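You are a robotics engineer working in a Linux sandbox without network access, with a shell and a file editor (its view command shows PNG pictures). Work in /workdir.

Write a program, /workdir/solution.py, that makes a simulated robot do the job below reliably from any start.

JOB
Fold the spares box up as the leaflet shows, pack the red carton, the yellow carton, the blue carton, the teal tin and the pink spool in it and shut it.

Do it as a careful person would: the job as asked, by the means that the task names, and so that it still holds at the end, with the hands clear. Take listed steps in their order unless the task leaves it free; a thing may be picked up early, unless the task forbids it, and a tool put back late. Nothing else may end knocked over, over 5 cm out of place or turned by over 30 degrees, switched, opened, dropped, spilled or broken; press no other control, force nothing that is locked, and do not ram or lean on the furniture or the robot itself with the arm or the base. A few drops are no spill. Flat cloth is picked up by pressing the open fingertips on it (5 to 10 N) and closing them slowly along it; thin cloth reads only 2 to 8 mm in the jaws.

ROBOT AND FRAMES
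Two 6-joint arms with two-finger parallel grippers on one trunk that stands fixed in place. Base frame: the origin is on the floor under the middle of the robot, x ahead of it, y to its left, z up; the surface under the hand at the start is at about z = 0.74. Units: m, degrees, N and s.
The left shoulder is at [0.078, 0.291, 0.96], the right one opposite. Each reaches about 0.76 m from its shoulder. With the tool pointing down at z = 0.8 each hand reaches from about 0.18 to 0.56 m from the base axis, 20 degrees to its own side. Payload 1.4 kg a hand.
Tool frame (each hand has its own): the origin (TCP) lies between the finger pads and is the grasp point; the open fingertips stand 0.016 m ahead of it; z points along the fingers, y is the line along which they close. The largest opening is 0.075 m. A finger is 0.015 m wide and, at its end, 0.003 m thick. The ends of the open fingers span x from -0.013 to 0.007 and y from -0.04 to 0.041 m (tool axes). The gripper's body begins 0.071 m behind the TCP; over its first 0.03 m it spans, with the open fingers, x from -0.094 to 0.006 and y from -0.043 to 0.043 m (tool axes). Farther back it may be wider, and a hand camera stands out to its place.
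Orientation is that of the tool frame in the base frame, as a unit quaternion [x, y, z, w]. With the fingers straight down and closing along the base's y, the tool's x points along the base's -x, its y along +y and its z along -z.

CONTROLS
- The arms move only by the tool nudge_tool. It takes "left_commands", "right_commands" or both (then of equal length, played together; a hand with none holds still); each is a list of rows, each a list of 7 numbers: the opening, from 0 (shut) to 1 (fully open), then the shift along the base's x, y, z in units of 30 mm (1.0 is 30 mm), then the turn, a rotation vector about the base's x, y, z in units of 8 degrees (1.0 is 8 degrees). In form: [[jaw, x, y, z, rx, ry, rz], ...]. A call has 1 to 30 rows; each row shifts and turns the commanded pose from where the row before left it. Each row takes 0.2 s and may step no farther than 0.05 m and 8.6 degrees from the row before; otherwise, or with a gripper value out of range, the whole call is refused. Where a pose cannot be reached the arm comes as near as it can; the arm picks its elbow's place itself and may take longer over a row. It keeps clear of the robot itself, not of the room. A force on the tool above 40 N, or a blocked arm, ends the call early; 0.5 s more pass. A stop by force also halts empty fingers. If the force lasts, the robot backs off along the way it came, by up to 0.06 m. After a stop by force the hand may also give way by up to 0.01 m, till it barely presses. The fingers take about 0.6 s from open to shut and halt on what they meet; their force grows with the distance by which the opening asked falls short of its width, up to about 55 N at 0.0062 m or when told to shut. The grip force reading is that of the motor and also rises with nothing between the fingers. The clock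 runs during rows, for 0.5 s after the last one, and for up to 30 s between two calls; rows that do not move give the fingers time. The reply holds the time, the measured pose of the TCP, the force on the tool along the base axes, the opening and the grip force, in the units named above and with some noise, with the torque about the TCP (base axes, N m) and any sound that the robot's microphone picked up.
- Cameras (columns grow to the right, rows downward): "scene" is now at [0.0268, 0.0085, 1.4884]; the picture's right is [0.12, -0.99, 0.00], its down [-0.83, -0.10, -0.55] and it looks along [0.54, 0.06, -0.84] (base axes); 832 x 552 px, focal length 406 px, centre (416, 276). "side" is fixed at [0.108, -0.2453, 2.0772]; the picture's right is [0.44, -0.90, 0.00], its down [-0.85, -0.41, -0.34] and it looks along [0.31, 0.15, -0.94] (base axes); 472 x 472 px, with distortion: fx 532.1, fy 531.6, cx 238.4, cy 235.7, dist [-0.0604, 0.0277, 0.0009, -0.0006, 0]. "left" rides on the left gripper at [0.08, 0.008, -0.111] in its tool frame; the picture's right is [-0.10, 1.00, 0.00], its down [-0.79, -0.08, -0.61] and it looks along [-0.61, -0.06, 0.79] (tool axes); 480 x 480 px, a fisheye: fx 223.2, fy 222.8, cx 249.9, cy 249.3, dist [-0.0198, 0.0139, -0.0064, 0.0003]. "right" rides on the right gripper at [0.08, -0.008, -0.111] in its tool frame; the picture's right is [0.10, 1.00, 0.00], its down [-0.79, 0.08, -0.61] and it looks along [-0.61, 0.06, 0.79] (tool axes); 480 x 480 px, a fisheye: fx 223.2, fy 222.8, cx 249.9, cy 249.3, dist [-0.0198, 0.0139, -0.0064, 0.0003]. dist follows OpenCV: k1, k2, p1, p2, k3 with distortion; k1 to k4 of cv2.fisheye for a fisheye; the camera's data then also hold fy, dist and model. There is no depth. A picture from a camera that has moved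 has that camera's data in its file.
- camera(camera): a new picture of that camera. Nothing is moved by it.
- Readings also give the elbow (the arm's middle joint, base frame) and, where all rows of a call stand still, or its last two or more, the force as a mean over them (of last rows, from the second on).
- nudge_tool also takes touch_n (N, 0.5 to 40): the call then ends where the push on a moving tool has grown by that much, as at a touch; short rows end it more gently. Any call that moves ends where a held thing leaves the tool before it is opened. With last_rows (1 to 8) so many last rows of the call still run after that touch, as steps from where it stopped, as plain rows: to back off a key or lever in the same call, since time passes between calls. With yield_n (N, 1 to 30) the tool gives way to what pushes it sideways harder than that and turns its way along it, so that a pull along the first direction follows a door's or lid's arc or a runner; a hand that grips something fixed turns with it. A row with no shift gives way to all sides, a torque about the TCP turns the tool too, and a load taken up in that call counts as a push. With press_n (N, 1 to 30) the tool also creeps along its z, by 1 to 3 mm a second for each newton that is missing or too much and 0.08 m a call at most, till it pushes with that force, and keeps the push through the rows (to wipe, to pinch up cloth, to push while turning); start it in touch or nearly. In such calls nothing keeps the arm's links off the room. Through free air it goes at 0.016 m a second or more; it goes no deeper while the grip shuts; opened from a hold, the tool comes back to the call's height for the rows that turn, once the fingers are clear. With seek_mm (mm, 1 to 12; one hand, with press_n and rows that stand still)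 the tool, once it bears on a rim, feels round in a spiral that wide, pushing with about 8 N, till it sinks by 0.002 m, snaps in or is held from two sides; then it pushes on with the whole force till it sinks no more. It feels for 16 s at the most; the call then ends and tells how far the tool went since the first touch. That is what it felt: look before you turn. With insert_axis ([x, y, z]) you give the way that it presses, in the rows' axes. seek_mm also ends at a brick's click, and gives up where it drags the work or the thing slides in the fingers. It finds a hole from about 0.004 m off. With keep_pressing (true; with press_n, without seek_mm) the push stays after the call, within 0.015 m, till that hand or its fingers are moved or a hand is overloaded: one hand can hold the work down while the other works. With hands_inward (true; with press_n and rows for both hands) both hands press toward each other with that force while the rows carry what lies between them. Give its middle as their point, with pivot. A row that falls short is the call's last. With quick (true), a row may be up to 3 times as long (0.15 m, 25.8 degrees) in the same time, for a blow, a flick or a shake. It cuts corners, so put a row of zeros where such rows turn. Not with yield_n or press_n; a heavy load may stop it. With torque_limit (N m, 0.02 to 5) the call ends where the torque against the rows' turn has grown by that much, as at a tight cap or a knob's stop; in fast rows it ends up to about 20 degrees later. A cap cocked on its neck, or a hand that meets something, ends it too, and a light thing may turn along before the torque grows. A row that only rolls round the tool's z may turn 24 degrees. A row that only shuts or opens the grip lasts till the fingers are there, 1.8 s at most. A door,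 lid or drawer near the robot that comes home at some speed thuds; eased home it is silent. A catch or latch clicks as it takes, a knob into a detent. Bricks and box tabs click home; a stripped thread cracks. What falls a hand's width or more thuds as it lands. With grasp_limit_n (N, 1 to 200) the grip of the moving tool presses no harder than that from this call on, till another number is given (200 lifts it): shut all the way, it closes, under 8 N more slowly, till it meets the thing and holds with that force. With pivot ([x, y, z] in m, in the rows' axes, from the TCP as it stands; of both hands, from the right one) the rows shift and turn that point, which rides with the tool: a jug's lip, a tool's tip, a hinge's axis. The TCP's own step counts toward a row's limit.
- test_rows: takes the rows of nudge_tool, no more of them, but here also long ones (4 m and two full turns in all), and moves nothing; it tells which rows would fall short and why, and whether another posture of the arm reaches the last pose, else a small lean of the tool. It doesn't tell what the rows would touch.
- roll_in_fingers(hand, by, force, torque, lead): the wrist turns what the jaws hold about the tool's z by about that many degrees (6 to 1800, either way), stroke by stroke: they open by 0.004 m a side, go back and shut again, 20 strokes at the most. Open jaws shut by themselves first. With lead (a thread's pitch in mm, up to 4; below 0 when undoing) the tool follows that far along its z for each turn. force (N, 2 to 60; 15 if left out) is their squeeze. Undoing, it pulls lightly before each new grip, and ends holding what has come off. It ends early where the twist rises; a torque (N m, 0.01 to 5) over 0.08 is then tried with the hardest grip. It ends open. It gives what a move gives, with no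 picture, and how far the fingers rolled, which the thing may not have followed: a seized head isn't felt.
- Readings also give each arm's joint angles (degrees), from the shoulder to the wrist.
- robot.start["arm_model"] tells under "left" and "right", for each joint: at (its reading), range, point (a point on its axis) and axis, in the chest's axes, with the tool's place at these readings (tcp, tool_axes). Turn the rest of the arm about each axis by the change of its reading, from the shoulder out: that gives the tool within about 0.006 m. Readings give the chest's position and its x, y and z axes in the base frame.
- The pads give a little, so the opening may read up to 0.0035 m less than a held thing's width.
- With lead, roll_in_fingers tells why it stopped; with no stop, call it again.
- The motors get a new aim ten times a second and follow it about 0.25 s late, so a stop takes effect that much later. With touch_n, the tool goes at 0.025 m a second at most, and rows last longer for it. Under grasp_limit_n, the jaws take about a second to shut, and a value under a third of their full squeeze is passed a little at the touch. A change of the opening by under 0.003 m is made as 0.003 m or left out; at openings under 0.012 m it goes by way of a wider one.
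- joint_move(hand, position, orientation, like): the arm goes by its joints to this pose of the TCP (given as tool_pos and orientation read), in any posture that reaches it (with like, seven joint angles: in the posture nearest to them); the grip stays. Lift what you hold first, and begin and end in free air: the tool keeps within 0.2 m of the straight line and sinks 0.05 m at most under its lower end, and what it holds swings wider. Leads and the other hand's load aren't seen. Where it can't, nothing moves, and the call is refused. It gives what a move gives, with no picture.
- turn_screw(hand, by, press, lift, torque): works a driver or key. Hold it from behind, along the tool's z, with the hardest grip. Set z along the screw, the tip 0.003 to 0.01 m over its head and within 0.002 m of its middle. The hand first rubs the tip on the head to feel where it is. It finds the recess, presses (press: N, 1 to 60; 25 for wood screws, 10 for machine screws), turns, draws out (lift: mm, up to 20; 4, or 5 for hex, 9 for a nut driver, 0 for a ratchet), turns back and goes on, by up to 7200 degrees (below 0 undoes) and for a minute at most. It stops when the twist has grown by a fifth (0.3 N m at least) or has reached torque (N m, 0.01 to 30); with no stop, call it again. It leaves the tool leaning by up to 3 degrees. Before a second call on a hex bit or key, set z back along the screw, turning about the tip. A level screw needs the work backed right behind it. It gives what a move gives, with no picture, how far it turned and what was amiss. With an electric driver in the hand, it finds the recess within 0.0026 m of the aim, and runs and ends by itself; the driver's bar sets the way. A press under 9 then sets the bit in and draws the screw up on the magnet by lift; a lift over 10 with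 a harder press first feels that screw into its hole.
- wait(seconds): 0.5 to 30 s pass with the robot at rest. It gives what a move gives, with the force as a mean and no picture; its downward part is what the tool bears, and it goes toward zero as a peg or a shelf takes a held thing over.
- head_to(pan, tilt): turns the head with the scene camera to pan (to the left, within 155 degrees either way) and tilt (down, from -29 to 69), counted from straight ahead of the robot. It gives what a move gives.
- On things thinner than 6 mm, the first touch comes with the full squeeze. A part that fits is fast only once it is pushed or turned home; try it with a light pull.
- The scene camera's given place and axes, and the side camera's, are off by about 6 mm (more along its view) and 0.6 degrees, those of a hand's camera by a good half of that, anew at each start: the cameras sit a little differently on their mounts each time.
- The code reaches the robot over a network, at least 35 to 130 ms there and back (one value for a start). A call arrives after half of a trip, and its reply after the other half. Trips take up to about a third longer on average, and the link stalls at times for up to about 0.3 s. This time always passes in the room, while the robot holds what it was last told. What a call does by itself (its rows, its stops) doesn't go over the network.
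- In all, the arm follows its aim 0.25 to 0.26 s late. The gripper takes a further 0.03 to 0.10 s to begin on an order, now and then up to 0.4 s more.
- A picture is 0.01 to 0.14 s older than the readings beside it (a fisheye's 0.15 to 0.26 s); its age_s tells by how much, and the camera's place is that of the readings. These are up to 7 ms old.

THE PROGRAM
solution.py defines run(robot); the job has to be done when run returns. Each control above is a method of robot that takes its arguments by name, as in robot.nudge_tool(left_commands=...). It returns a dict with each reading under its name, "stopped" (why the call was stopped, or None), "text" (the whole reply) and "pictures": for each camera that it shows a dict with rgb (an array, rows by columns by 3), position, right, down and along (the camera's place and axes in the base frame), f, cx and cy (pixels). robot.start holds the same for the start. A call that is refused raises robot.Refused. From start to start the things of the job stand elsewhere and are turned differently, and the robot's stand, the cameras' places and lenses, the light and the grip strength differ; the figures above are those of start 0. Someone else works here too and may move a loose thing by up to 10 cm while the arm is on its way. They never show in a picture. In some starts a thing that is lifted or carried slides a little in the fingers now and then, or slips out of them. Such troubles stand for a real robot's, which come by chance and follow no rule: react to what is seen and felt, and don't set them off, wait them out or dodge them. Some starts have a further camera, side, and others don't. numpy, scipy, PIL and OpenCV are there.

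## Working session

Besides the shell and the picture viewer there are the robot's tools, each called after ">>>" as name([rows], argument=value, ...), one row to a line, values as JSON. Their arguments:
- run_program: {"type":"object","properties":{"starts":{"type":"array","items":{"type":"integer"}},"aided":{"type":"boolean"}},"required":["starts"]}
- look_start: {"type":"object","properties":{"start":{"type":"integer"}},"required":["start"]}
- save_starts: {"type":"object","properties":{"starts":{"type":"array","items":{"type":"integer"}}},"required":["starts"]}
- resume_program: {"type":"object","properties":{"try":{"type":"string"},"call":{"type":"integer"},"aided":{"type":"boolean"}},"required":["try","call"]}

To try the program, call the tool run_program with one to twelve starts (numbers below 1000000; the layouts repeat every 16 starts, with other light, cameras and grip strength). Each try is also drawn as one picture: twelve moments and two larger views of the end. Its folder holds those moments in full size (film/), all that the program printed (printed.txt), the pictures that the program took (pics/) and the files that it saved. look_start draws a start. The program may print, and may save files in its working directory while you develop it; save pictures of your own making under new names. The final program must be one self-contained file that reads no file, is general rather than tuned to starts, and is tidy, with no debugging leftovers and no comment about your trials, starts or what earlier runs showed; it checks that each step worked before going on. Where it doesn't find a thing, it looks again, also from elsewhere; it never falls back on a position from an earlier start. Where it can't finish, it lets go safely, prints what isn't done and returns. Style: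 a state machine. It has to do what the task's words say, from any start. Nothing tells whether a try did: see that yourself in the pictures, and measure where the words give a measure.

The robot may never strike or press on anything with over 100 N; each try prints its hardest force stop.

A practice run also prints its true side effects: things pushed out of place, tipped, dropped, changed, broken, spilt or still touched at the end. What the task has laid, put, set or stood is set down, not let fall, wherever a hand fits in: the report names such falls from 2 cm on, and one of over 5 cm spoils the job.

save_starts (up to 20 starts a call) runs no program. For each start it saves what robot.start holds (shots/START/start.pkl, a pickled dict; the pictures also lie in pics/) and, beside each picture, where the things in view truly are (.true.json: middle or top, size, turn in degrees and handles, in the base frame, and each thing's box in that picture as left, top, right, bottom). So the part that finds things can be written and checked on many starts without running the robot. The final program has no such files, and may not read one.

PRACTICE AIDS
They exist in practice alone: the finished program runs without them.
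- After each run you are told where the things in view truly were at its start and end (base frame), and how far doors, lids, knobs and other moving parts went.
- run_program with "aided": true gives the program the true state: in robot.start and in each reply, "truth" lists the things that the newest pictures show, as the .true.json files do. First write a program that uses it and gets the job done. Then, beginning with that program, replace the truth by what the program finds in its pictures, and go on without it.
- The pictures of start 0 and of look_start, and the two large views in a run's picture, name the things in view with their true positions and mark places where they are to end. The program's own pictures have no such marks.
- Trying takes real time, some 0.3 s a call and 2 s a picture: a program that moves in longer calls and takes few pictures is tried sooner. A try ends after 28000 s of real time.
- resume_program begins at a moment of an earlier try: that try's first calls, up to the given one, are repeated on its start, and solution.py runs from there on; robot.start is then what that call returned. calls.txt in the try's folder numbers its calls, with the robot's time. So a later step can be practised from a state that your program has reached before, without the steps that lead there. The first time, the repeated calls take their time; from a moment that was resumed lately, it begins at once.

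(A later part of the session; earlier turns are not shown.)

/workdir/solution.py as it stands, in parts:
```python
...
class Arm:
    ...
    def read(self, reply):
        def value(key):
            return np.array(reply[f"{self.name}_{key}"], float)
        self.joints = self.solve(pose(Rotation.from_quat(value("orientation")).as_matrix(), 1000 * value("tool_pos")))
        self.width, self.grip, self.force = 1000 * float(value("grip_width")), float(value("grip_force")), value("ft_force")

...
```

View /workdir/runs/114_start92/film.png

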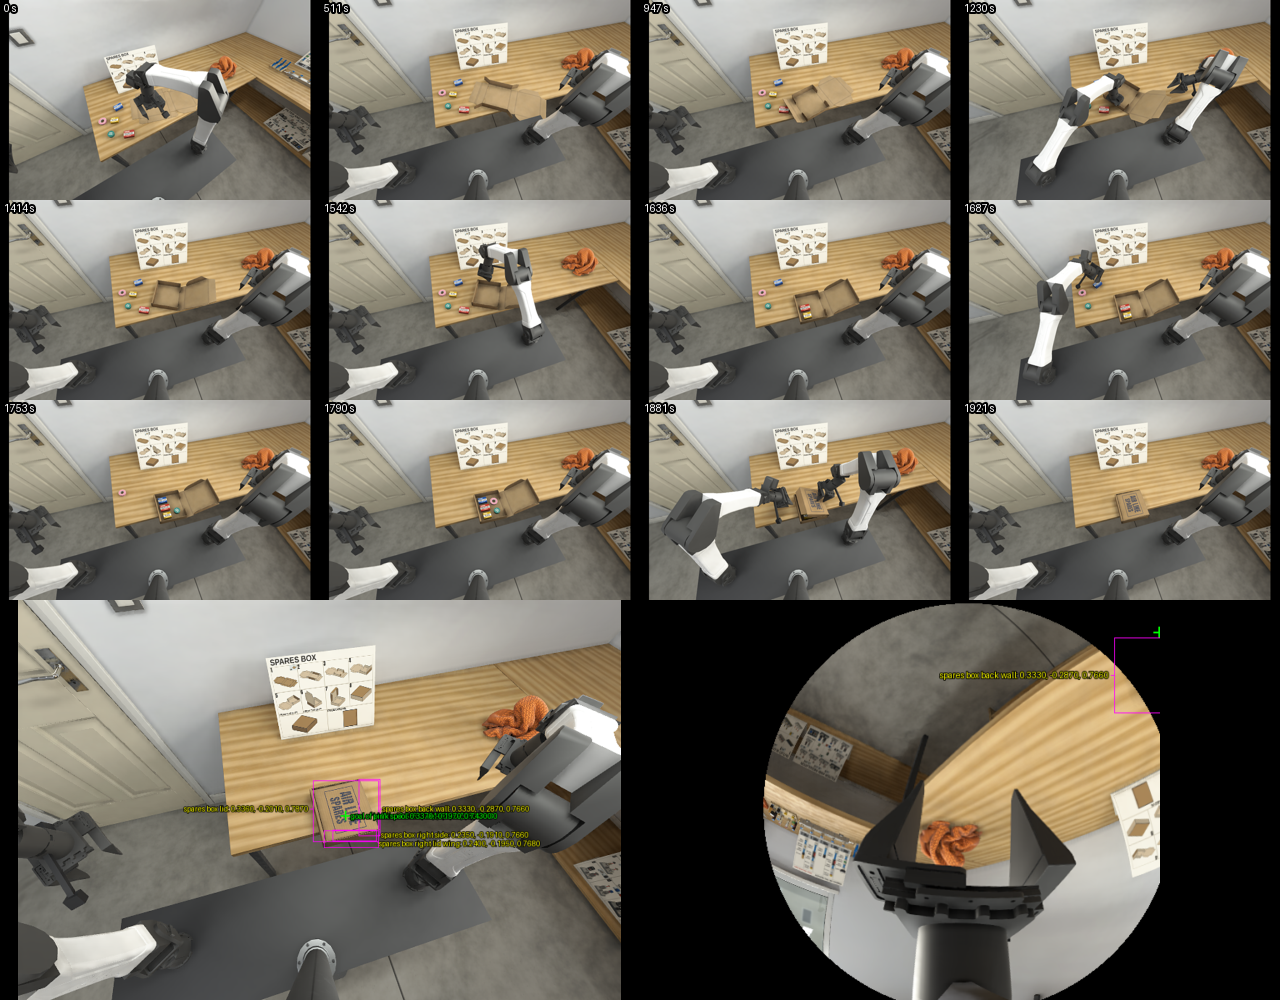

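View /workdir/runs/114_start98/film.png

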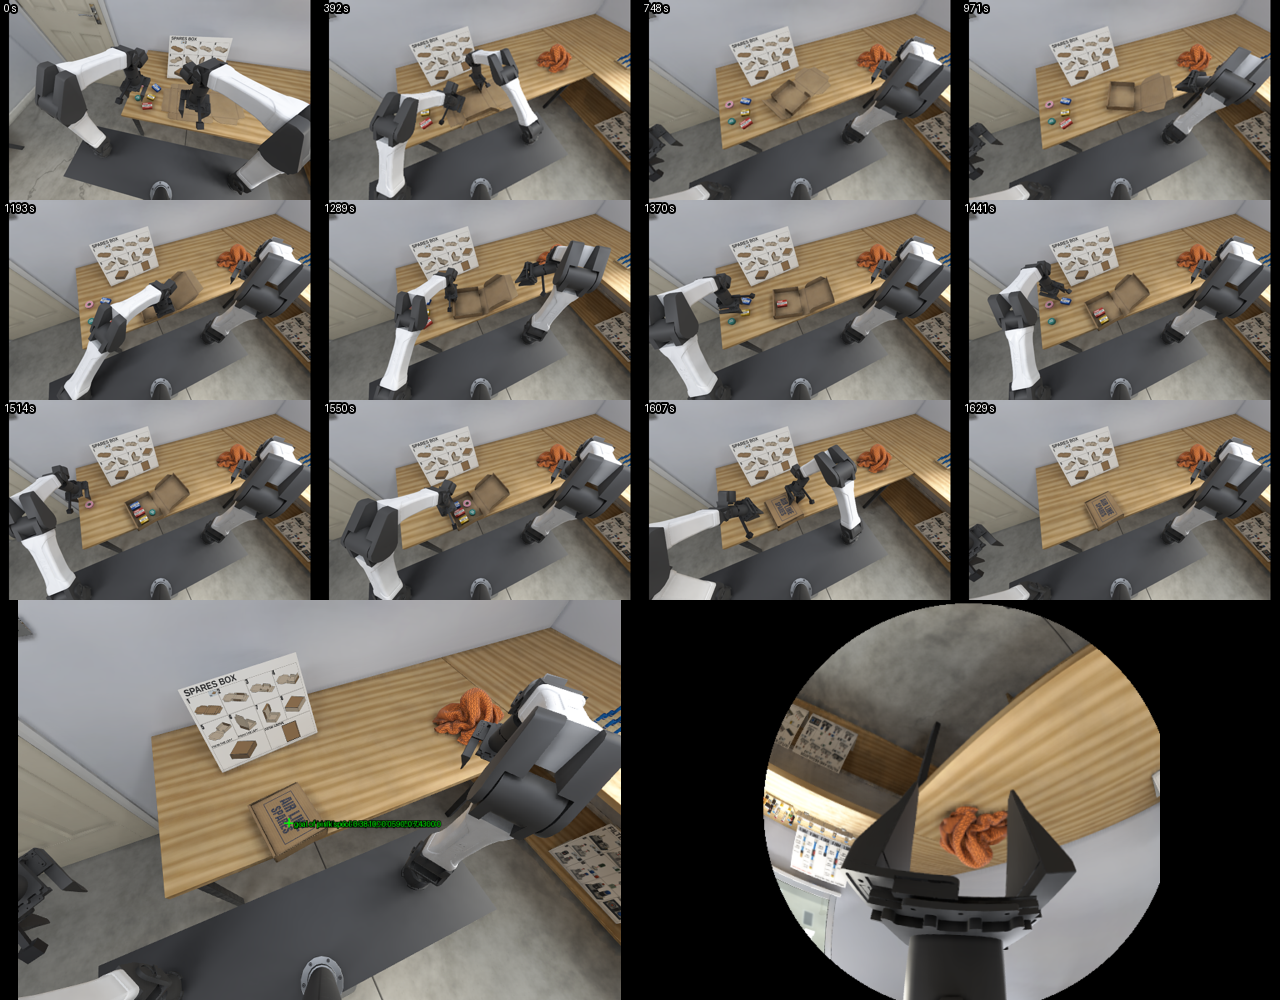

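```bash
cd /workdir; for d in runs/114_*; do cmp $d/solution.py solution.py || echo "differs $d"; done; grep -nE "open\(|imwrite|truth|pickle|np\.load|np\.save" solution.py | head; python3 -c "import ast;ast.parse(open('solution.py').read());print('parses')"
```

```text
parses
```

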